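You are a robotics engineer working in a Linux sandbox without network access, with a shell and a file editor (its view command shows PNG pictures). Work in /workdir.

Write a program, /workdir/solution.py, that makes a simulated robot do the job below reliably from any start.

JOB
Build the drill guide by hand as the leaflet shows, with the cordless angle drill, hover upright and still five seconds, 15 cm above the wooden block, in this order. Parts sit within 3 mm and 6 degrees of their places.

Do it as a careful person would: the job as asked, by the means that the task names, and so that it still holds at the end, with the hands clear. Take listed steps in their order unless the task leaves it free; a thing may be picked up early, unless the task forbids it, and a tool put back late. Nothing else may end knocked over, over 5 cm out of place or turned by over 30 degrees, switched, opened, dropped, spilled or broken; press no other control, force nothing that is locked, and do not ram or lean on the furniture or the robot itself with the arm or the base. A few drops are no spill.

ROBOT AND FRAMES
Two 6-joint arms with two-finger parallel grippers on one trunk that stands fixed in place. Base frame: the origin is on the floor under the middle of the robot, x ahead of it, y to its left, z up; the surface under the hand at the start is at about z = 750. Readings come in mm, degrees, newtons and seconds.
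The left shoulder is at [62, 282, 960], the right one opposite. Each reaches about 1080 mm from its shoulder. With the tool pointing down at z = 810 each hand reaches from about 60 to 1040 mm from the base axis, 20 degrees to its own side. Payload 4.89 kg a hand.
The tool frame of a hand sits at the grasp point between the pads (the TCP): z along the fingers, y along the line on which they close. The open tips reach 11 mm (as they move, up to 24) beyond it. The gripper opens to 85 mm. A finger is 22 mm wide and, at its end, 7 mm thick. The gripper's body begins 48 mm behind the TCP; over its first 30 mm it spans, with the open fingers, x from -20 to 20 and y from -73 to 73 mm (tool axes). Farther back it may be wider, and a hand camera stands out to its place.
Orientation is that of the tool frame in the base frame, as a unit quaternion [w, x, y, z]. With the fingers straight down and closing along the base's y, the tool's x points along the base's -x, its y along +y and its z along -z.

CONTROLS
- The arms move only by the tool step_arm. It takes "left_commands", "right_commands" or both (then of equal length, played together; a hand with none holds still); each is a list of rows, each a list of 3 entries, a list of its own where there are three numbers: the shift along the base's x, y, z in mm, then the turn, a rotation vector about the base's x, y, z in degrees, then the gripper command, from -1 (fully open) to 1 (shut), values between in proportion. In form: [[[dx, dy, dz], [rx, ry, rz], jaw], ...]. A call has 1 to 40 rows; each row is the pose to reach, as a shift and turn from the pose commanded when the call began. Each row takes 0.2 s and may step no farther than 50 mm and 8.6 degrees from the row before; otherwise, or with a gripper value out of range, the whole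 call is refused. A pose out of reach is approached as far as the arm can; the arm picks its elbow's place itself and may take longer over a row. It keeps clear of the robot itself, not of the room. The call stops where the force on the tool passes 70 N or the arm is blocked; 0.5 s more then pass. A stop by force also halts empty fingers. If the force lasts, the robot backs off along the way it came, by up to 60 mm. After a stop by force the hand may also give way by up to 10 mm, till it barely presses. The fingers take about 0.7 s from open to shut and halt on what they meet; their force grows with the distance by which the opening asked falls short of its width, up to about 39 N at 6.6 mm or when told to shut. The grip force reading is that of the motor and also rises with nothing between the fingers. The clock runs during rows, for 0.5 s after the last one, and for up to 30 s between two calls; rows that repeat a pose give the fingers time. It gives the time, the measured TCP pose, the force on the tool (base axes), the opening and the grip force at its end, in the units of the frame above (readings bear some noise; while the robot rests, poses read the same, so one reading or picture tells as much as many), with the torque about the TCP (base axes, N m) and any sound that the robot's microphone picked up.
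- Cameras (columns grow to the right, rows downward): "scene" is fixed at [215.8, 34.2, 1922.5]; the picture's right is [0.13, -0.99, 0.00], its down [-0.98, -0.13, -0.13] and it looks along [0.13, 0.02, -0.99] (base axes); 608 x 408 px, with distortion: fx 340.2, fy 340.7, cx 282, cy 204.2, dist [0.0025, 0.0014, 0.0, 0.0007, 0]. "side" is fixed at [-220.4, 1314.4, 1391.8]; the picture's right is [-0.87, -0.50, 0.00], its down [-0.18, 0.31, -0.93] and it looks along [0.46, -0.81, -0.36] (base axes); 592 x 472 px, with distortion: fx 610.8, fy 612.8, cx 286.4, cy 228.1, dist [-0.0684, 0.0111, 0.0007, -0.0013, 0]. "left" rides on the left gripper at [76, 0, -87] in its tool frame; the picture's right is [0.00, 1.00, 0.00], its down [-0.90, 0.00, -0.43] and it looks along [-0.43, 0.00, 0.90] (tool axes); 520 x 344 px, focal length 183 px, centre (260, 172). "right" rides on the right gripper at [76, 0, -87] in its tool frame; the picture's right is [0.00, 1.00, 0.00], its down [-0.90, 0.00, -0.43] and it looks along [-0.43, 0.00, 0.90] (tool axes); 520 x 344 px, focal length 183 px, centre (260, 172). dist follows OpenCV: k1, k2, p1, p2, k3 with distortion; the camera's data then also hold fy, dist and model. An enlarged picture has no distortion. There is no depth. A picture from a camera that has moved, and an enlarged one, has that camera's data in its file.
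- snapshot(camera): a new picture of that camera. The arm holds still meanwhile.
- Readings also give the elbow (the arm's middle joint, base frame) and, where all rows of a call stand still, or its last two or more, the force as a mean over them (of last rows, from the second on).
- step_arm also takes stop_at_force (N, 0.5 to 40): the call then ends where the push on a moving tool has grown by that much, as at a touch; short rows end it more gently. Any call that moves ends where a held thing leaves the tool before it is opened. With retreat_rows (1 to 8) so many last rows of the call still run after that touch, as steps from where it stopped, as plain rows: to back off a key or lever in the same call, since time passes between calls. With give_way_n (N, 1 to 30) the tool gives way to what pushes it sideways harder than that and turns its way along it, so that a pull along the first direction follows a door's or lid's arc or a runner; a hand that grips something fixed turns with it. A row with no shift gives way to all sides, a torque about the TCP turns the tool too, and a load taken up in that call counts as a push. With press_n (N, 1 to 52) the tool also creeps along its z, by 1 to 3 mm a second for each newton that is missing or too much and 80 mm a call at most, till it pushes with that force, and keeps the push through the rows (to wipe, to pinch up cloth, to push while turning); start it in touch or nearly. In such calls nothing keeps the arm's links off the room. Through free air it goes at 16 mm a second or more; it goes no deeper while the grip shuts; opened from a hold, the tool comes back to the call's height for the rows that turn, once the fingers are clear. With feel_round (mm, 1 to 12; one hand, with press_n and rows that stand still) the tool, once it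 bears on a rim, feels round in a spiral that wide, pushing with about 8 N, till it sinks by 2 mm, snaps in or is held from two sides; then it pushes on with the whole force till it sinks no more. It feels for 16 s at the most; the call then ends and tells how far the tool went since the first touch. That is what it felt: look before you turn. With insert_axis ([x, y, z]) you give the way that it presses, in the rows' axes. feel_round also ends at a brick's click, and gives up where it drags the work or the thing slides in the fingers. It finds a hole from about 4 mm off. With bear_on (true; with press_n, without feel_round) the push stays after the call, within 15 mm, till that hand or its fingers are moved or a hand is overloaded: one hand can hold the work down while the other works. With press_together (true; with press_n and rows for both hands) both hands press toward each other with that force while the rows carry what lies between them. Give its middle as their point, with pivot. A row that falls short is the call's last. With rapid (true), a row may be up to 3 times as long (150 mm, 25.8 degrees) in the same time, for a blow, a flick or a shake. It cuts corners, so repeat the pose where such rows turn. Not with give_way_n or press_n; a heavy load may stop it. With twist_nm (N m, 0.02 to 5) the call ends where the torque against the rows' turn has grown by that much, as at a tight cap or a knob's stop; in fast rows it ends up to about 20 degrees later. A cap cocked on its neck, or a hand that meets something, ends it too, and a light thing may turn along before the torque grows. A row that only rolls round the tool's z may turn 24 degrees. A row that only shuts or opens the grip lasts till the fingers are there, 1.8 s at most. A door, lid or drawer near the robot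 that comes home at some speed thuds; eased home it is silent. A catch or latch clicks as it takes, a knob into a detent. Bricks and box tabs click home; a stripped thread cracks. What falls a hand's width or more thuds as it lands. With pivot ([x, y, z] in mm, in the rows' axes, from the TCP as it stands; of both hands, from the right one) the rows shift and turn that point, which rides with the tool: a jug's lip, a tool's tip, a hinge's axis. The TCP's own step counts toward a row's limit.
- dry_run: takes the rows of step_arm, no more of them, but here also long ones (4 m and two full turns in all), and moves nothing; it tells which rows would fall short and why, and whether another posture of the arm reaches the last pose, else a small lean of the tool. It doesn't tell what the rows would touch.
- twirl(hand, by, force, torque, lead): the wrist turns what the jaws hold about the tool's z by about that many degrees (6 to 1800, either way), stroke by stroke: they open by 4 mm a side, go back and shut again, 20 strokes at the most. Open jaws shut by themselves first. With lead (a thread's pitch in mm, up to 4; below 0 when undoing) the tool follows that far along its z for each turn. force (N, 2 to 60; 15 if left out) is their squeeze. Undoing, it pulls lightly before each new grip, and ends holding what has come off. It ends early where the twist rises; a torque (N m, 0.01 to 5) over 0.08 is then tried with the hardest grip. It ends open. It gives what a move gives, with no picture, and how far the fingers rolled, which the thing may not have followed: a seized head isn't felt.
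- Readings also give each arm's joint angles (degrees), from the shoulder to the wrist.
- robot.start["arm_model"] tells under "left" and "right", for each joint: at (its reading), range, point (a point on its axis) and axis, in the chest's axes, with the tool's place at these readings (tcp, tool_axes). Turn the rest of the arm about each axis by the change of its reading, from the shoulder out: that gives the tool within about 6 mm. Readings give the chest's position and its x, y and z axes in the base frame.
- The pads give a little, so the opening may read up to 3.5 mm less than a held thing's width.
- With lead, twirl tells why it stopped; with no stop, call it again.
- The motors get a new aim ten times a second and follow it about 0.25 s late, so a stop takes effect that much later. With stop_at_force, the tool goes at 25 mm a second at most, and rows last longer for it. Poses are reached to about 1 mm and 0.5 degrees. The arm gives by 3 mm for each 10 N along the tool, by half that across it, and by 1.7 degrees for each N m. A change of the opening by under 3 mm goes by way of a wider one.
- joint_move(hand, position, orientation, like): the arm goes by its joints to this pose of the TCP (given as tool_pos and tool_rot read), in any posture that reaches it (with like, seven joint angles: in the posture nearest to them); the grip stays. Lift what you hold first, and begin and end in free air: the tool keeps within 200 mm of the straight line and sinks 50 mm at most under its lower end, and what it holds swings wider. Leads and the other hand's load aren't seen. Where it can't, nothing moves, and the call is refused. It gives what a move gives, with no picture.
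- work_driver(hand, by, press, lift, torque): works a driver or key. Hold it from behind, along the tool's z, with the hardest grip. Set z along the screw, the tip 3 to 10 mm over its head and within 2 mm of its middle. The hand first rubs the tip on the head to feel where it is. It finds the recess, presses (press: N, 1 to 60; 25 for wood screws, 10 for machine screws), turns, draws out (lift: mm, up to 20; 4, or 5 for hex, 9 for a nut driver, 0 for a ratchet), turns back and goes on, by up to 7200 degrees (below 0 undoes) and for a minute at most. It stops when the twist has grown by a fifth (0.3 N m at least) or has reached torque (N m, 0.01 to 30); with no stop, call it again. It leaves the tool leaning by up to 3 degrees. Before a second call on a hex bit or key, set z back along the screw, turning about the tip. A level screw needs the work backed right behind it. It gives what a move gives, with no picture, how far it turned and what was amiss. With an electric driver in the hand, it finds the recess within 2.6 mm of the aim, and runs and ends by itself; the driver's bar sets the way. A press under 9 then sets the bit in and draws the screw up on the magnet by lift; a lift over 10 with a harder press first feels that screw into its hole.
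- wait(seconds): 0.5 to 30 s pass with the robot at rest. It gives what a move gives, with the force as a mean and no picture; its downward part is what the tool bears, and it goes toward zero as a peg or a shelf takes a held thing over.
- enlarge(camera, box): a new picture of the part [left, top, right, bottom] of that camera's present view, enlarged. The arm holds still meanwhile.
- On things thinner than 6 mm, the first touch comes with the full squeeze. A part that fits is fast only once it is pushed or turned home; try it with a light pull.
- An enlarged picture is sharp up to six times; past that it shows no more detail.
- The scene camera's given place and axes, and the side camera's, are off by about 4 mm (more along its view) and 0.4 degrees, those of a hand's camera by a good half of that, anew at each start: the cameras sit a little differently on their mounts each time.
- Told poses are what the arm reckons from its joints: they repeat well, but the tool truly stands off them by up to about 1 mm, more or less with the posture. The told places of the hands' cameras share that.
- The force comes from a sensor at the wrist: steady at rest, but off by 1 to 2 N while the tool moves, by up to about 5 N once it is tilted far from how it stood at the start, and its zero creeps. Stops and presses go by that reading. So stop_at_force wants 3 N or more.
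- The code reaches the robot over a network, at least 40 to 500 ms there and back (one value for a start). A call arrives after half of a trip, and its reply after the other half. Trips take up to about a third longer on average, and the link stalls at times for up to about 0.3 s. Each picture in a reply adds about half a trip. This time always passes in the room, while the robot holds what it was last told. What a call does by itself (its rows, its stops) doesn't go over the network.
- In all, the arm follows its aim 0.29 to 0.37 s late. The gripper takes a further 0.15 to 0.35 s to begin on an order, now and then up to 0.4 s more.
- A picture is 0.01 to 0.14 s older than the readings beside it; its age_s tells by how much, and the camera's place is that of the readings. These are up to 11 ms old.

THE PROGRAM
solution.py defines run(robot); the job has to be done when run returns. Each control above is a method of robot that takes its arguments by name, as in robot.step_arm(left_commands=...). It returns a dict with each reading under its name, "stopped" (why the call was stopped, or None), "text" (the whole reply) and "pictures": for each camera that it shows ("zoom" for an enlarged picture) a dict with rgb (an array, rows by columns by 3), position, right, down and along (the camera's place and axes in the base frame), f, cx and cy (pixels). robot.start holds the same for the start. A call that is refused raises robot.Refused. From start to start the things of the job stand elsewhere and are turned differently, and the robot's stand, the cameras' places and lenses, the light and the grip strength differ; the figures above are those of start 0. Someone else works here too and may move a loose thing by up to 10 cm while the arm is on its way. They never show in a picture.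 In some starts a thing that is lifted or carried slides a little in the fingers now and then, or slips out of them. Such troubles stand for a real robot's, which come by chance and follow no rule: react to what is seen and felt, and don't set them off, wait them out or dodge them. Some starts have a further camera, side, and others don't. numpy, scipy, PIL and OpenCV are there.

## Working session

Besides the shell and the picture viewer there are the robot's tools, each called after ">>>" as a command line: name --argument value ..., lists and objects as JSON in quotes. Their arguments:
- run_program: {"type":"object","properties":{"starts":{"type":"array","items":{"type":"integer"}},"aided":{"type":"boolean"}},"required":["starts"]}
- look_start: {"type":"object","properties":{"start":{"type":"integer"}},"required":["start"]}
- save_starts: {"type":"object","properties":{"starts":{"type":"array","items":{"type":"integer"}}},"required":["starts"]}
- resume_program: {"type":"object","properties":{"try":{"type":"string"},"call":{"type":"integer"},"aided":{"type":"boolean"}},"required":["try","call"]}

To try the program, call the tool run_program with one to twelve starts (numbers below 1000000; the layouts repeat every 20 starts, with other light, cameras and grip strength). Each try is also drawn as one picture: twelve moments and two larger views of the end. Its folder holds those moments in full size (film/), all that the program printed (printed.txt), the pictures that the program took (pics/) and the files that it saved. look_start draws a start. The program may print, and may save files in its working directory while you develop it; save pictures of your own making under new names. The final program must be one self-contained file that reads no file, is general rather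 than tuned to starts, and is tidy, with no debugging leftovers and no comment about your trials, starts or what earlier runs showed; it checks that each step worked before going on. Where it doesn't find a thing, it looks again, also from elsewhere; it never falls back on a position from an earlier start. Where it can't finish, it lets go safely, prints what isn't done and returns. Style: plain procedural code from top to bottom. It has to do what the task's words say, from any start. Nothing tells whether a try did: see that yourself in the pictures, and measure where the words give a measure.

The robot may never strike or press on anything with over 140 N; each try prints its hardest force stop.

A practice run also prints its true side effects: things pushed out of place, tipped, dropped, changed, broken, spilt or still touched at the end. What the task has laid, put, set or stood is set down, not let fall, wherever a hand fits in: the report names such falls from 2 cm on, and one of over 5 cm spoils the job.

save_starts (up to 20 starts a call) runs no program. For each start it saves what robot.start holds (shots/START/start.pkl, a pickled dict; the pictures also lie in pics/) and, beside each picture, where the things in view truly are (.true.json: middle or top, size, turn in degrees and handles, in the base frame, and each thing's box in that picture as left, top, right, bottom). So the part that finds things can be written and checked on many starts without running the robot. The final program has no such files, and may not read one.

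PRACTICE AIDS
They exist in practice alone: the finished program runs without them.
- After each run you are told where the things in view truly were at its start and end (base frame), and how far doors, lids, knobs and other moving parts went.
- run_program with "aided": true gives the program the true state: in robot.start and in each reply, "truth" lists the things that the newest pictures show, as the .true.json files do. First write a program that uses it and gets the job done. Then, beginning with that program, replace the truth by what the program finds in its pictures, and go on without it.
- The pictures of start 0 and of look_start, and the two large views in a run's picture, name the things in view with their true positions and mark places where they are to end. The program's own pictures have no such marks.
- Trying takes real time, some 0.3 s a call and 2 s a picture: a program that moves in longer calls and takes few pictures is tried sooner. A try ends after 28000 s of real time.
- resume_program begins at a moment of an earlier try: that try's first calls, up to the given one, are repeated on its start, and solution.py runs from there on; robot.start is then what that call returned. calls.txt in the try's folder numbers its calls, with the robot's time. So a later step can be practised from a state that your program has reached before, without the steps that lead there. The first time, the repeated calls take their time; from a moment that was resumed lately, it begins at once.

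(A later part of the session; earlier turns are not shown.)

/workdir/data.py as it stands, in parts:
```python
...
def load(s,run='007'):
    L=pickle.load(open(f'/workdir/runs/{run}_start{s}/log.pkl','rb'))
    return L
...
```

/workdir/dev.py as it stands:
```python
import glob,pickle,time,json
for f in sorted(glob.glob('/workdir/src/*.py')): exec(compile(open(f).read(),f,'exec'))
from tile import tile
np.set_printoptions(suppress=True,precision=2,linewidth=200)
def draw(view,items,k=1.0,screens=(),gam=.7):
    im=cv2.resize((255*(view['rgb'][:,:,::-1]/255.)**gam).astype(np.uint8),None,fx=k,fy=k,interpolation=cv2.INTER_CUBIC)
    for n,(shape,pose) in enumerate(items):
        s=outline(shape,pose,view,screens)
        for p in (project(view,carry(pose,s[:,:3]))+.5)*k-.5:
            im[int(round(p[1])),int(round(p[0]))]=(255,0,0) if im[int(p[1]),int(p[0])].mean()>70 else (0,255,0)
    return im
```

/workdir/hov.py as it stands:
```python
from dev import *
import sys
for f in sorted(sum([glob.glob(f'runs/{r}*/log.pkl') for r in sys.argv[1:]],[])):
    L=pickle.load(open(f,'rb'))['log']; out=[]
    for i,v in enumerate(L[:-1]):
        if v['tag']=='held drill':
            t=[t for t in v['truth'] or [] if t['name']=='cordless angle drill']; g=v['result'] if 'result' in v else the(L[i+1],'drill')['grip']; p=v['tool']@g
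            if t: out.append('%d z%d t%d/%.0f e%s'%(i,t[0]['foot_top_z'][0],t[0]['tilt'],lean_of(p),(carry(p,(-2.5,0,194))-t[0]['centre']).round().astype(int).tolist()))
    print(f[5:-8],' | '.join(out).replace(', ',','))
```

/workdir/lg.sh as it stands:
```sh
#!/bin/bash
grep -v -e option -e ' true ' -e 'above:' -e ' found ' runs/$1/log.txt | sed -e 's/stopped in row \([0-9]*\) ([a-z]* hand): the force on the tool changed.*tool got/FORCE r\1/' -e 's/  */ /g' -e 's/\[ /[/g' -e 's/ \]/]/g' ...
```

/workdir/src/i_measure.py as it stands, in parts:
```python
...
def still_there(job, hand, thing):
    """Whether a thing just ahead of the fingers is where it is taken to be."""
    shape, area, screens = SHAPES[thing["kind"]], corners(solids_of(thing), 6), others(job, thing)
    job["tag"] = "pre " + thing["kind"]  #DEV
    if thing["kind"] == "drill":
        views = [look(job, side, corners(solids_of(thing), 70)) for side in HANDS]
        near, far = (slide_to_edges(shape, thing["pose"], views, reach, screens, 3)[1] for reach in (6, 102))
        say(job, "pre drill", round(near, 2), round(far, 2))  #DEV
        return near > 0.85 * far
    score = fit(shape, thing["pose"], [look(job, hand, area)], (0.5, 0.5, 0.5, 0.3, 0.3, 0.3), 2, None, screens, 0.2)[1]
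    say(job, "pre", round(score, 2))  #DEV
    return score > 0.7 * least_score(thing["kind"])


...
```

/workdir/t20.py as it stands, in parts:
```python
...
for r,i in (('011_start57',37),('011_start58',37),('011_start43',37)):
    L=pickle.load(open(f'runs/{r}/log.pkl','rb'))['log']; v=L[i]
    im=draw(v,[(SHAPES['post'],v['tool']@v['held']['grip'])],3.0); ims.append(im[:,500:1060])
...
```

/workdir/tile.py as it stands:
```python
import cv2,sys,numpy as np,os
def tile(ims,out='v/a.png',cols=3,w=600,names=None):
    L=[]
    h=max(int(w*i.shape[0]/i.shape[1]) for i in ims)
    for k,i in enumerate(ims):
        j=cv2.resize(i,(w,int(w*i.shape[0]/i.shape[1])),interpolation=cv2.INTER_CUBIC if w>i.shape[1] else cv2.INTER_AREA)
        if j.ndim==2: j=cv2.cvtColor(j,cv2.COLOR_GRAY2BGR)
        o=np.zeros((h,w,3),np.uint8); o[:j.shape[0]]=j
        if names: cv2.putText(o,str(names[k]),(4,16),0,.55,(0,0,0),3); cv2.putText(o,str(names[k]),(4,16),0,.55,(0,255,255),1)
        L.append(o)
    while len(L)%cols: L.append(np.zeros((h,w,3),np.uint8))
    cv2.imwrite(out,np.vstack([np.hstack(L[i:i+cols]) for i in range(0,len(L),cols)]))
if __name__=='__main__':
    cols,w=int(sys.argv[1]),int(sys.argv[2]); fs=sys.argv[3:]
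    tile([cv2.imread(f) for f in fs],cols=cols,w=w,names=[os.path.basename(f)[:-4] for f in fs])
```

>>> run_program --starts '[116,65,47,61,71,86]' --aided true

```text
start 116: the program ran to its end; ended at 349 s after 168 calls; force stops 0; side effects: none; picture: runs/020_start116/film.png
truly, at the start (base frame, mm): guide post middle [548.0, -105.0, 799.0], turned 8.0 degrees; guide post middle [402.0, 43.0, 799.0], turned -157.0 degrees; guide bar middle [300.0, -110.0, 785.0], turned -90.0 degrees; gold drill bushing middle [591.0, -74.0, 779.0], turned 146.0 degrees; black drill bushing middle [421.0, -48.0, 779.0], turned 98.0 degrees; gold drill bushing middle [509.0, -104.0, 779.0], turned 76.0 degrees; cordless angle drill middle [678.0, -38.0, 956.0], turned -65.0 degrees; wooden block middle [506.0, 158.0, 806.0], turned 90.0 degrees; gold drill bit middle [705.0, -95.0, 1074.0], turned -36.0 degrees; drill chuck middle [687.0, -56.0, 1074.0], turned to -0.0 degrees (shut 0.0, open 360.0); drill direction switch middle [675.0, -30.0, 974.0], slid to -0.0 (shut -5.0, open 5.0); drill trigger middle [680.0, -42.0, 941.0], slid to -0.0 (shut 0.0, open 7.0); bar clamp middle [374.0, 255.0, 681.0], turned 152.0 degrees; guide parts board middle [335.0, -110.0, 781.0], turned -90.0 degrees; plywood sheet middle [532.0, -59.0, 756.0], turned 90.0 degrees
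truly, at the end (base frame, mm): guide post middle [548.0, -105.0, 799.0], turned 8.0 degrees; guide post middle [402.0, 43.0, 799.0], turned -157.0 degrees; guide bar middle [300.0, -110.0, 785.0], turned -90.0 degrees; gold drill bushing middle [591.0, -74.0, 779.0], turned 146.0 degrees; black drill bushing middle [421.0, -48.0, 779.0], turned 98.0 degrees; gold drill bushing middle [509.0, -104.0, 779.0], turned 76.0 degrees; cordless angle drill middle [680.0, -36.0, 956.0], turned -65.0 degrees; wooden block middle [506.0, 158.0, 806.0], turned 90.0 degrees; drill guide leaflet middle [531.0, 558.0, 883.0], turned -96.0 degrees
truly, parts that move: drill chuck turns from 0 (shut) to 360 (open) degrees: -0 at the start, -0 to -0 on the way, 0 at the end; drill direction switch slides from -5 (shut) to 5 (open) mm: -0 at the start, -0 to -0 on the way, 0 at the end; drill trigger slides from 0 (shut) to 7 (open) mm: -0 at the start, -0 to 0.2 on the way, -0 at the end; sliding clamp jaw slides from 0 (shut) to 135 (open) mm: 41.7 at the start, 41.7 to 41.7 on the way, 41.7 at the end
Trouble: the drill has slipped, and needs a new grip
Trouble: the drill isn't seen where it was set down
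Not done: fit the post, fit the post, fit the bar, fit the black bushing, fit the gold bushing, fit the gold bushing

start 65: the program ran to its end; ended at 356 s after 141 calls; force stops 0; side effects: none; picture: runs/020_start65/film.png
truly, at the start (base frame, mm): guide post middle [660.0, 98.0, 799.0], turned -29.0 degrees; guide post middle [628.0, -69.0, 799.0], turned 177.0 degrees; guide bar middle [374.0, 22.0, 776.0], turned -142.0 degrees; gold drill bushing middle [711.0, -9.0, 779.0], turned 172.0 degrees; black drill bushing middle [721.0, 85.0, 779.0], turned -109.0 degrees; gold drill bushing middle [739.0, -62.0, 779.0], turned 90.0 degrees; cordless angle drill middle [806.0, -153.0, 956.0], turned -110.0 degrees; wooden block middle [823.0, 107.0, 806.0], turned 45.0 degrees; gold drill bit middle [785.0, -212.0, 1074.0], turned -80.0 degrees; drill chuck middle [800.0, -172.0, 1074.0], turned to -0.0 degrees (shut 0.0, open 360.0); drill direction switch middle [809.0, -145.0, 974.0], slid to -0.0 (shut -5.0, open 5.0); drill trigger middle [805.0, -157.0, 941.0], slid to -0.0 (shut 0.0, open 7.0); guide parts board middle [513.0, 39.0, 781.0], turned -135.0 degrees
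truly, at the end (base frame, mm): guide post middle [660.0, 98.0, 799.0], turned -29.0 degrees; guide post middle [628.0, -69.0, 799.0], turned 177.0 degrees; guide bar middle [374.0, 22.0, 772.0], turned -140.0 degrees; gold drill bushing middle [711.0, -9.0, 779.0], turned 172.0 degrees; black drill bushing middle [721.0, 85.0, 779.0], turned -109.0 degrees; gold drill bushing middle [739.0, -62.0, 779.0], turned 90.0 degrees; cordless angle drill middle [808.0, -153.0, 956.0], turned -110.0 degrees; wooden block middle [823.0, 107.0, 806.0], turned 45.0 degrees
truly, parts that move: drill chuck turns from 0 (shut) to 360 (open) degrees: -0 at the start, -0 to -0 on the way, -0 at the end; drill direction switch slides from -5 (shut) to 5 (open) mm: -0 at the start, -0 to -0 on the way, 0 at the end; drill trigger slides from 0 (shut) to 7 (open) mm: -0 at the start, -0 to 0.3 on the way, -0 at the end; sliding clamp jaw slides from 0 (shut) to 135 (open) mm: 41.7 at the start, 41.7 to 41.7 on the way, 41.7 at the end; clamp release button slides from 0 (shut) to 5 (open) mm: -0 at the start, -0 to -0 on the way, -0 at the end; clamp pump lever turns from 0 (shut) to 19 (open) degrees: -0 at the start, -0 to -0 on the way, -0 at the end
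Trouble: the drill has slipped, and needs a new grip
Trouble: the drill isn't seen where it was set down
Not done: fit the post, fit the post, fit the bar, fit the black bushing, fit the gold bushing, fit the gold bushing

start 47: the program ran to its end; ended at 360 s after 117 calls; force stops 0; side effects: none; picture: runs/020_start47/film.png
truly, at the start (base frame, mm): guide post middle [569.0, -184.0, 799.0], turned -144.0 degrees; guide post middle [498.0, -71.0, 799.0], turned 80.0 degrees; guide bar middle [337.0, -13.0, 784.0], turned 119.0 degrees; gold drill bushing middle [534.0, -16.0, 779.0], turned -21.0 degrees; black drill bushing middle [527.0, 110.0, 779.0], turned 16.0 degrees; gold drill bushing middle [669.0, -93.0, 779.0], turned 54.0 degrees; cordless angle drill middle [728.0, 12.0, 956.0], turned -65.0 degrees; wooden block middle [556.0, 208.0, 806.0], turned 90.0 degrees; gold drill bit middle [755.0, -45.0, 1074.0], turned -35.0 degrees; drill chuck middle [737.0, -6.0, 1074.0], turned to -0.0 degrees (shut 0.0, open 360.0); drill direction switch middle [725.0, 20.0, 974.0], slid to -0.0 (shut -5.0, open 5.0); drill trigger middle [730.0, 8.0, 941.0], slid to -0.0 (shut 0.0, open 7.0); bar clamp middle [424.0, 305.0, 681.0], turned 152.0 degrees; plywood sheet middle [582.0, -9.0, 756.0], turned 90.0 degrees; guide parts board middle [385.0, -60.0, 781.0], turned -90.0 degrees; two amp-hour battery pack middle [729.0, 10.0, 798.0], turned -65.0 degrees
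truly, at the end (base frame, mm): guide post middle [569.0, -184.0, 799.0], turned -144.0 degrees; guide post middle [498.0, -71.0, 799.0], turned 80.0 degrees; guide bar middle [337.0, -13.0, 784.0], turned 119.0 degrees; gold drill bushing middle [534.0, -16.0, 779.0], turned -21.0 degrees; black drill bushing middle [527.0, 110.0, 779.0], turned 16.0 degrees; gold drill bushing middle [669.0, -93.0, 779.0], turned 54.0 degrees; cordless angle drill middle [925.0, 116.0, 785.0], turned -64.0 degrees; wooden block middle [556.0, 208.0, 806.0], turned 90.0 degrees; drill guide leaflet middle [559.0, 580.0, 883.0], turned -85.0 degrees
truly, parts that move: drill chuck turns from 0 (shut) to 360 (open) degrees: -0 at the start, -0 to -0 on the way, 0 at the end; drill direction switch slides from -5 (shut) to 5 (open) mm: -0 at the start, -5 to -0 on the way, -5 at the end; drill trigger slides from 0 (shut) to 7 (open) mm: -0 at the start, -0 to 0.2 on the way, -0 at the end; sliding clamp jaw slides from 0 (shut) to 135 (open) mm: 41.7 at the start, 41.7 to 41.7 on the way, 41.7 at the end; clamp pump lever turns from 0 (shut) to 19 (open) degrees: -0 at the start, -0 to -0 on the way, -0 at the end
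Trouble: the drill has slipped, and needs a new grip
Trouble: there is no clear way to set the drill down
Trouble: there is no clear way to set the drill down
Trouble: there is no clear way to set the drill down
Trouble: the drill wasn't found
Trouble: the drill wasn't found
Trouble: the drill wasn't found
Trouble: the drill isn't where it was seen
Not done: fit the post, fit the post, fit the bar, fit the black bushing, fit the gold bushing, fit the gold bushing, hover the drill, put the drill back

start 61: the program ran to its end; ended at 344 s after 140 calls; force stops 0; side effects: none; picture: runs/020_start61/film.png
truly, at the start (base frame, mm): guide post middle [561.0, -54.0, 799.0], turned -66.0 degrees; guide post middle [672.0, 175.0, 799.0], turned 5.0 degrees; guide bar middle [319.0, 108.0, 777.0], turned -102.0 degrees; gold drill bushing middle [474.0, -104.0, 779.0], turned 36.0 degrees; black drill bushing middle [521.0, 65.0, 779.0], turned -179.0 degrees; gold drill bushing middle [596.0, 175.0, 779.0], turned 91.0 degrees; cordless angle drill middle [728.0, 62.0, 956.0], turned -65.0 degrees; wooden block middle [556.0, 258.0, 806.0], turned 90.0 degrees; gold drill bit middle [755.0, 5.0, 1074.0], turned -36.0 degrees; drill chuck middle [737.0, 44.0, 1074.0], turned to -0.0 degrees (shut 0.0, open 360.0); drill direction switch middle [725.0, 70.0, 974.0], slid to -0.0 (shut -5.0, open 5.0); drill trigger middle [730.0, 58.0, 941.0], slid to -0.0 (shut 0.0, open 7.0); bar clamp middle [424.0, 355.0, 681.0], turned 152.0 degrees; guide parts board middle [385.0, -10.0, 781.0], turned -90.0 degrees; plywood sheet middle [582.0, 41.0, 756.0], turned 90.0 degrees
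truly, at the end (base frame, mm): guide post middle [561.0, -54.0, 799.0], turned -66.0 degrees; guide post middle [672.0, 175.0, 799.0], turned 5.0 degrees; guide bar middle [319.0, 108.0, 776.0], turned -102.0 degrees; gold drill bushing middle [474.0, -104.0, 779.0], turned 36.0 degrees; black drill bushing middle [521.0, 65.0, 779.0], turned -179.0 degrees; gold drill bushing middle [596.0, 175.0, 779.0], turned 91.0 degrees; cordless angle drill middle [731.0, 64.0, 956.0], turned -65.0 degrees; wooden block middle [556.0, 258.0, 806.0], turned 90.0 degrees
truly, parts that move: drill chuck turns from 0 (shut) to 360 (open) degrees: -0 at the start, -0 to -0 on the way, 0 at the end; drill direction switch slides from -5 (shut) to 5 (open) mm: -0 at the start, -0 to -0 on the way, 0 at the end; drill trigger slides from 0 (shut) to 7 (open) mm: -0 at the start, -0 to 0.1 on the way, -0 at the end; sliding clamp jaw slides from 0 (shut) to 135 (open) mm: 41.7 at the start, 41.7 to 41.7 on the way, 41.7 at the end
Trouble: the drill has slipped, and needs a new grip
Trouble: the drill isn't seen where it was set down
Not done: fit the post, fit the post, fit the bar, fit the black bushing, fit the gold bushing, fit the gold bushing

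start 71: the program ran to its end; ended at 472 s after 204 calls; force stops 0; side effects: none; picture: runs/020_start71/film.png
truly, at the start (base frame, mm): guide post middle [526.0, -116.0, 799.0], turned 55.0 degrees; guide post middle [579.0, -279.0, 799.0], turned -104.0 degrees; guide bar middle [289.0, -188.0, 785.0], turned 109.0 degrees; gold drill bushing middle [515.0, -227.0, 779.0], turned -59.0 degrees; black drill bushing middle [572.0, -64.0, 779.0], turned 126.0 degrees; gold drill bushing middle [406.0, -365.0, 771.0], turned -18.0 degrees; cordless angle drill middle [678.0, -137.0, 956.0], turned -65.0 degrees; wooden block middle [506.0, 58.0, 806.0], turned 90.0 degrees; gold drill bit middle [705.0, -195.0, 1074.0], turned -36.0 degrees; drill chuck middle [687.0, -156.0, 1074.0], turned to -0.0 degrees (shut 0.0, open 360.0); drill direction switch middle [675.0, -130.0, 974.0], slid to -0.0 (shut -5.0, open 5.0); drill trigger middle [680.0, -141.0, 941.0], slid to -0.0 (shut 0.0, open 7.0); two amp-hour battery pack middle [679.0, -140.0, 798.0], turned -65.0 degrees; bar clamp middle [374.0, 155.0, 681.0], turned 152.0 degrees; plywood sheet middle [532.0, -158.0, 756.0], turned 90.0 degrees; drill guide leaflet middle [486.0, 434.0, 883.0], turned -93.0 degrees
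truly, at the end (base frame, mm): guide post middle [526.0, -116.0, 799.0], turned 55.0 degrees; guide post middle [525.0, -274.0, 773.0], turned -97.0 degrees; guide bar middle [289.0, -188.0, 785.0], turned 109.0 degrees; gold drill bushing middle [515.0, -227.0, 779.0], turned -59.0 degrees; black drill bushing middle [572.0, -64.0, 779.0], turned 126.0 degrees; gold drill bushing middle [406.0, -365.0, 771.0], turned -18.0 degrees; cordless angle drill middle [678.0, -136.0, 956.0], turned -64.0 degrees; wooden block middle [506.0, 58.0, 806.0], turned 90.0 degrees; drill guide leaflet middle [486.0, 434.0, 883.0], turned -93.0 degrees
truly, parts that move: drill chuck turns from 0 (shut) to 360 (open) degrees: -0 at the start, -0 to -0 on the way, 0 at the end; drill direction switch slides from -5 (shut) to 5 (open) mm: -0 at the start, -0 to -0 on the way, 0 at the end; drill trigger slides from 0 (shut) to 7 (open) mm: -0 at the start, -0 to 0.4 on the way, -0 at the end; sliding clamp jaw slides from 0 (shut) to 135 (open) mm: 41.7 at the start, 41.7 to 41.7 on the way, 41.7 at the end
Trouble: the drill has slipped, and needs a new grip
Trouble: the drill isn't seen where it was set down
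Trouble: the drill has slipped, and needs a new grip
Trouble: the drill isn't seen where it was set down
Not done: fit the post, fit the post, fit the bar, fit the black bushing, fit the gold bushing, fit the gold bushing

start 86: the program ran to its end; ended at 420 s after 182 calls; force stops 0; side effects: none; picture: runs/020_start86/film.png
truly, at the start (base frame, mm): guide post middle [484.0, -34.0, 799.0], turned -2.0 degrees; guide post middle [501.0, 114.0, 773.0], turned 90.0 degrees; guide bar middle [320.0, 44.0, 781.0], turned 118.0 degrees; gold drill bushing middle [490.0, 192.0, 779.0], turned -165.0 degrees; black drill bushing middle [500.0, 16.0, 779.0], turned -80.0 degrees; gold drill bushing middle [691.0, -31.0, 779.0], turned 15.0 degrees; cordless angle drill middle [728.0, 62.0, 956.0], turned -65.0 degrees; wooden block middle [701.0, 246.0, 806.0], turned -77.0 degrees; gold drill bit middle [755.0, 5.0, 1074.0], turned -37.0 degrees; drill chuck middle [737.0, 44.0, 1074.0], turned to -0.0 degrees (shut 0.0, open 360.0); drill guide leaflet middle [560.0, 621.0, 883.0], turned -95.0 degrees; drill direction switch middle [725.0, 70.0, 974.0], slid to -0.0 (shut -5.0, open 5.0); masking tape strip middle [802.0, 459.0, 750.0], turned 170.0 degrees; drill trigger middle [730.0, 58.0, 941.0], slid to -0.0 (shut 0.0, open 7.0); bar clamp middle [424.0, 355.0, 681.0], turned 152.0 degrees; masking tape strip middle [812.0, 557.0, 750.0], turned 172.0 degrees
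truly, at the end (base frame, mm): guide post middle [484.0, -34.0, 799.0], turned -2.0 degrees; guide post middle [501.0, 114.0, 773.0], turned 90.0 degrees; guide bar middle [320.0, 44.0, 781.0], turned 117.0 degrees; gold drill bushing middle [490.0, 192.0, 779.0], turned -165.0 degrees; black drill bushing middle [500.0, 16.0, 779.0], turned -80.0 degrees; gold drill bushing middle [671.0, -47.0, 771.0], turned -27.0 degrees; cordless angle drill middle [728.0, 62.0, 956.0], turned -66.0 degrees; wooden block middle [701.0, 246.0, 806.0], turned -77.0 degrees; drill guide leaflet middle [560.0, 621.0, 883.0], turned -95.0 degrees
truly, parts that move: drill chuck turns from 0 (shut) to 360 (open) degrees: -0 at the start, -0 to -0 on the way, 0 at the end; drill direction switch slides from -5 (shut) to 5 (open) mm: -0 at the start, -0 to -0 on the way, 0 at the end; drill trigger slides from 0 (shut) to 7 (open) mm: -0 at the start, -0 to 0.2 on the way, -0 at the end
Trouble: the drill has slipped, and needs a new grip
Trouble: the drill couldn't be stood in its place in this grip
Not done: fit the post, fit the post, fit the bar, fit the black bushing, fit the gold bushing, fit the gold bushing
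```

```bash
cd /workdir && cp good_014.py solution.py; python3 hov.py 020 | cut -c1-400; for s in 116 65 47 61 71 86; do echo == $s; ./lg.sh 020_start$s | sed -n '/take drill/,$p' | grep -e take -e watched -e SKIP -e TROU -e "put back" -e down: -e ROUTE -e SOUND | cut -c1-90 | head -14; done
```

```text
020_start116 56 z818 t0/1 e[-4,-3,-1] | 57 z1021 t19/18 e[0,1,-1] | 58 z1021 t19/30 e[-35,-165,337] | 59 z1021 t19/73 e[-174,-94,283] | 60 z863 t1/1 e[1,2,-1] | 61 z863 t1/39 e[14,-148,271] | 62 z863 t1/100 e[-205,56,225] | 95 z819 t0/0 e[0,0,0] | 96 z863 t0/1 e[0,0,1] | 97 z1057 t0/0 e[-1,0,0] | 98 z1057 t0/0 e[0,1,0] | 99 z863 t0/1 e[-3,-3,0]
020_start47 38 z818 t0/1 e[1,2,0] | 39 z825 t18/18 e[-1,0,-1] | 40 z825 t18/23 e[10,-159,335] | 41 z825 t18/73 e[-165,-95,286]
020_start61 38 z818 t0/1 e[-4,-3,-1] | 39 z819 t17/16 e[1,2,-2] | 40 z819 t17/21 e[2,-174,341] | 41 z819 t17/73 e[-173,-101,279] | 42 z865 t1/1 e[0,1,-1] | 43 z865 t1/47 e[-16,-147,263] | 44 z865 t1/111 e[-220,37,204] | 65 z819 t0/0 e[1,-1,-1] | 66 z862 t0/0 e[0,-1,-1] | 67 z1049 t1/1 e[0,0,0] | 68 z1057 t0/0 e[0,-1,0] | 69 z1058 t0/0 e[0,-1,0] | 70 z863 t0/1 e[-4,-3,-1]
020_start65 38 z818 t0/1 e[-5,1,0] | 39 z1021 t19/18 e[-2,-1,2] | 40 z1021 t19/74 e[-223,-99,292] | 41 z1021 t19/90 e[-198,-98,270] | 42 z861 t3/3 e[-1,0,-1] | 43 z861 t3/55 e[-136,-90,272] | 44 z861 t3/99 e[-209,55,229] | 65 z819 t0/1 e[1,0,0] | 66 z862 t0/0 e[1,0,0] | 67 z1053 t0/1 e[1,1,0] | 68 z1057 t1/0 e[1,0,0] | 69 z1057 t1/1 e[-3,0,0] | 70 z863 t0/1 e[-5,1,0]
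020_start71 38 z818 t0/1 e[-4,-2,0] | 39 z1022 t19/19 e[-1,3,1] | 40 z1022 t19/31 e[8,140,337] | 41 z1022 t19/49 e[7,135,303] | 42 z860 t3/2 e[1,-1,-1] | 43 z860 t3/61 e[-57,179,251] | 44 z860 t3/69 e[-179,94,238] | 65 z819 t0/1 e[1,1,0] | 66 z826 t19/19 e[1,1,0] | 67 z826 t19/31 e[-68,160,324] | 68 z826 t19/52 e[-169,80,288] | 69 z861 t2/2 e[1,-1,-1] | 70 z861 t2/69 e[-178,91,240] | 71 z861 t2/59
020_start86 60 z818 t0/1 e[0,1,-1] | 61 z823 t19/18 e[-1,-1,-1] | 62 z824 t19/23 e[8,-162,336] | 63 z824 t19/74 e[-167,-97,284] | 64 z864 t1/1 e[0,1,-2] | 65 z864 t1/49 e[-16,-152,269] | 66 z864 t1/44 e[-105,-106,269] | 109 z819 t0/1 e[1,1,-1] | 110 z862 t0/1 e[-6,-2,0] | 111 z1057 t1/2 e[0,0,-1] | 112 z1057 t1/2 e[0,0,-1] | 113 z862 t1/0 e[0,1,-1]
== 116
 152 #53 take drill left z [0.79 0.36 -0.5] in part [0. 0.87 -0.5] w 50.0 gap 16 cost 3.98
 176 #56 SKIP
 198 #59 watched [37.1 -11.7 -22.2 -6. 17.6 -8.5] 0.52
 198 #59 TROUBLE the drill has slipped, and needs a new grip
 198 #59 put back (720.0 -160.0 761.6 y-95.4 l0.0)
 223 #62 watched [-0.1 -0.7 -1.9 1.3 0.6 0.1] 0.62
 231 #62 down: miss [-0.25 -0.09 -0.16] [-1.6, -0.5, -9.6] before -16.7
 238 #64 TROUBLE the drill isn't seen where it was set down
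 297 #92 take drill right z [0.86 -0.07 -0.5] in part [0. 0.87 -0.5] w 50.0 gap 16 cost 4.
 328 #98 put back (677.7 -38.6 761.6 y-65.4 l0.0)
 338 #99 down: miss [-0.39 -0.29 0.59] [-0.8, -2.0, -12.7] before -15.5
== 65
 148 #35 take drill left z [0.81 -0.3 -0.5] in part [0. 0.87 -0.5] w 50.0 gap 16 cost 2.97
 179 #38 SKIP
 200 #41 watched [38.1 -9. -25.4 -4.9 17.3 -6.2] 0.44
 200 #41 TROUBLE the drill has slipped, and needs a new grip
 200 #41 put back (800.0 -160.0 761.9 y-95.5 l0.0)
 225 #44 watched [2.4 3.3 -2. -0.6 2. 1.] 0.58
 234 #44 down: miss [-1.17 0.17 -0.91] [0.7, -4.3, -7.1] before -14.4
 239 #46 TROUBLE the drill isn't seen where it was set down
 296 #62 take drill left z [0.83 -0.25 -0.5] in part [0. 0.87 -0.5] w 50.0 gap 16 cost 3.2
 332 #69 put back (805.5 -155.2 761.9 y-110.5 l0.0)
 343 #70 down: miss [-1. -0.28 0.55] [-1.0, -3.7, -10.2] before -14.8
== 47
 172 #35 take drill left z [0.79 0.36 -0.5] in part [0. 0.87 -0.5] w 50.0 gap 16 cost 3.32
 222 #41 watched [39.5 -10.9 -26.9 -6.8 16.9 -7.1] 0.61
 222 #41 TROUBLE the drill has slipped, and needs a new grip
 228 #41 put back (728.5 11.8 761.5 y-65.1 l0.0)
 228 #41 NO ROUTE [718.3 31. 979.17] [719.09 31.19 959.59]
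 228 #41 TROUBLE there is no clear way to set the drill down
 228 #41 put back (728.5 11.8 761.5 y-65.1 l0.0)
 228 #41 NO ROUTE [718.3 31. 979.17] [719.09 31.19 959.59]
 228 #41 TROUBLE there is no clear way to set the drill down
 228 #41 put back (728.5 11.8 761.5 y-65.1 l0.0)
 228 #41 NO ROUTE [718.3 31. 979.17] [719.09 31.19 959.59]
 228 #41 TROUBLE there is no clear way to set the drill down
 239 #41 SOUND heard click, thud
 261 #45 TROUBLE the drill wasn't found
== 61
 150 #35 take drill left z [0.79 0.36 -0.5] in part [0. 0.87 -0.5] w 50.0 gap 16 cost 3.21
 194 #41 watched [37.7 -9.9 -9.7 -9.6 16.6 -9.9] 0.53
 194 #41 TROUBLE the drill has slipped, and needs a new grip
 199 #41 put back (760.0 -20.0 761.5 y-80.2 l0.0)
 221 #44 watched [0.8 -1.7 -4.6 1.1 0.9 -0.3] 0.63
 229 #44 down: miss [-0.75 0.32 -0.84] [-2.1, 1.5, -12.2] before -17.2
 235 #46 TROUBLE the drill isn't seen where it was set down
 289 #62 take drill left z [0.85 0.14 -0.5] in part [0. 0.87 -0.5] w 50.0 gap 16 cost 3.54
 322 #69 put back (729.0 59.3 761.5 y-65.2 l0.0)
 334 #70 down: miss [-0.92 -0.63 0.05] [-0.5, -0.2, -13.7] before -16.3
== 71
 149 #35 take drill right z [0.78 0.37 -0.5] in part [0. 0.87 -0.5] w 50.0 gap 16 cost 2.7
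 176 #38 SKIP
 189 #41 watched [38.1 -2.7 -30. -5.2 19.4 -5.2] 0.5
 189 #41 TROUBLE the drill has slipped, and needs a new grip
 189 #41 put back (740.0 -240.0 761.9 y-94.6 l0.0)
 216 #44 watched [1. -9.5 1.9 -0.1 0.2 -1.7] 0.54
 224 #44 down: miss [-0.43 0.09 0.16] [0.9, 1.3, -9.2] before -11.7
 229 #46 TROUBLE the drill isn't seen where it was set down
 284 #62 take drill right z [0.85 -0.16 -0.5] in part [0. 0.87 -0.5] w 50.0 gap 16 cost 3.
 319 #68 watched [39.5 -8.3 -29.7 -6.1 18.4 -6.4] 0.47
 319 #68 TROUBLE the drill has slipped, and needs a new grip
 325 #68 put back (740.0 -240.0 761.9 y-94.6 l0.0)
 345 #71 watched [0.1 -7.1 1.9 0.4 -0.3 -1.6] 0.59
 353 #71 down: miss [0.25 0.16 -0.4] [2.2, 1.5, -4.8] before -12.2
== 86
 189 #57 take drill left z [0.79 0.36 -0.5] in part [0. 0.87 -0.5] w 50.0 gap 16 cost 3.44
 239 #63 watched [39.7 -11.7 -24.7 -7.6 17.3 -7.9] 0.61
 239 #63 TROUBLE the drill has slipped, and needs a new grip
 246 #63 put back (640.0 100.0 761.1 y-80.5 l0.0)
 265 #66 watched [1.2 0.7 -2.4 -0.1 1.2 -0.1] 0.6
 275 #66 down: miss [-0.97 -0.2 -0.62] [-0.9, 2.8, -10.8] before -15.3
 281 #68 TROUBLE the drill couldn't be stood in its place in this grip
 360 #106 take drill left z [0.86 0.14 -0.5] in part [0. 0.87 -0.5] w 50.0 gap 16 cost 3.4
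 396 #112 put back (728.4 58.9 761.1 y-65.5 l0.0)
 408 #113 down: miss [-0.03 0.03 -0.33] [0.9, 1.3, -12.0] before -14.7
```

```bash
cd /workdir && sed -i "s/if v\['tag'\]=='held drill':/if v['tag']=='held drill' and 'result' in v:/" hov.py && cat > t46.py <<'E'
from dev import *
import sys
for r in sys.argv[1:]:
    L=pickle.load(open(f'runs/{r}/log.pkl','rb'))['log']; last={}; out=[]
    for i,v in enumerate(L):
        T=v['truth'] or []
        for t in T:
            if t['name']=='cordless angle drill' and v['tag']=='pre drill' and last.get('d')!=t['centre']: last['d']=t['centre']; out.append('%d drill %s y%.0f'%(i,t['centre'][:2],t['yaw']))
            if ('post' in t['name'] or 'bushing' in t['name']) and t['tilt']>30:
                k=(t['name'][:4],round(t['centre'][0]/40),round(t['centre'][1]/40))
                if k not in last: last[k]=1; out.append('%d %s lying %s %s'%(i,v['tag'],k[0],t['centre'][:2]))
    print(r,' | '.join(out).replace('.0',''))
E
python3 t46.py 020_start116 020_start65 020_start61 020_start71 020_start86; for s in 116 65 61; do ./lg.sh 020_start$s | grep "pre drill" | tr '\n' ' '; echo; done;  ./lg.sh 020_start86 | sed -n '/take drill/,$p' | head -22 | cut -c1-110
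```

```text
020_start116 54 drill [678, -38] y-65 | 63 drill [713, -167] y-94 | 100 drill [680, -36] y-65
020_start65 36 drill [806, -153] y-110 | 45 drill [745, -156] y-99 | 63 drill [741, -172] y-106 | 71 drill [808, -153] y-110
020_start61 36 drill [728, 62] y-65 | 45 drill [757, -25] y-80 | 71 drill [731, 64] y-65
020_start71 2 wide lying gold [406, -365] | 36 drill [678, -137] y-65 | 45 drill [675, -235] y-89 | 63 drill [658, -249] y-101 | 66 held drill lying guid [525, -274] | 72 drill [677, -234] y-88 | 104 drill [672, -249] y-94 | 111 drill [678, -136] y-64
020_start86 2 wide lying guid [501, 114] | 58 drill [728, 62] y-65 | 61 held drill lying gold [671, -47] | 67 drill [637, 99] y-80 | 114 drill [728, 62] y-66
 158 #55 pre drill 0.65 0.65 RSS 256  238 #64 pre drill 0.51 0.67  303 #94 pre drill 0.6 0.6  343 #101 pre drill 0.73 0.73 
 159 #37 pre drill 0.74 0.74 RSS 249  239 #46 pre drill 0.03 0.35  304 #64 pre drill 0.72 0.72  349 #72 pre drill 0.75 0.75 
 164 #37 pre drill 0.67 0.67 RSS 245  235 #46 pre drill 0.61 0.75  295 #64 pre drill 0.71 0.71  338 #72 pre drill 0.71 0.71 
 189 #57 take drill left z [0.79 0.36 -0.5] in part [0. 0.87 -0.5] w 50.0 gap 16 cost 3.44 to (701.1 245.6 100
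 205 #59 pre drill 0.66 0.66 RSS 260
 214 #59 width 50.8 33.6 [-0.6, 2.0, 0.0]
 214 #60 held [0.2 -0.9 0.1 -0.2 0.5 -0.6] 0.59
 220 #60 loose lift 51.3 2.8 [0.1, 1.7, -15.0]
 222 #61 held [21.6 1. 36.9 0.2 -8.5 0.7] 0.25
 239 #63 watched [39.7 -11.7 -24.7 -7.6 17.3 -7.9] 0.61
 239 #63 TROUBLE the drill has slipped, and needs a new grip
 246 #63 put back (640.0 100.0 761.1 y-80.5 l0.0)
 248 #64 held [0. -1.1 -3.1 2.2 0.9 0.2] 0.62
 265 #66 watched [1.2 0.7 -2.4 -0.1 1.2 -0.1] 0.6
 275 #66 stop: FORCE r9 [11.4 0.5] [-0.9, 2.8, -10.8]
 275 #66 down: miss [-0.97 -0.2 -0.62] [-0.9, 2.8, -10.8] before -15.3
 281 #68 pre drill 0.66 0.66
 281 #68 TROUBLE the drill couldn't be stood in its place in this grip
 303 #74 spot black [500. 15. 761.12] {} (500.2 14.2 761.6) 0.55
 303 #76 spot gold [490. 190. 761.12] {} (490.1 188.7 761.1) 0.37
 303 #78 spot gold [665. -55. 761.12] {} (684.4 -35.8 766.4 y-141.6 l79.6) 0.62
 303 #80 spot gold [522.5 200. 761.12] {} (550.8 209.1 766.8 y177.7 l80.5) 0.2
 303 #82 spot gold [677.5 -35. 761.12] {} (695.0 -65.0 769.1 y128.2 l86.5) 0.36
 303 #84 spot gold [490. 210. 761.12] {} (474.9 228.3 767.3 y-69.0 l80.9) 0.24
 303 #86 spot gold [607.5 212.5 850.13] {} (642.8 215.8 855.5 y-166.7 l78.5) 0.15
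```

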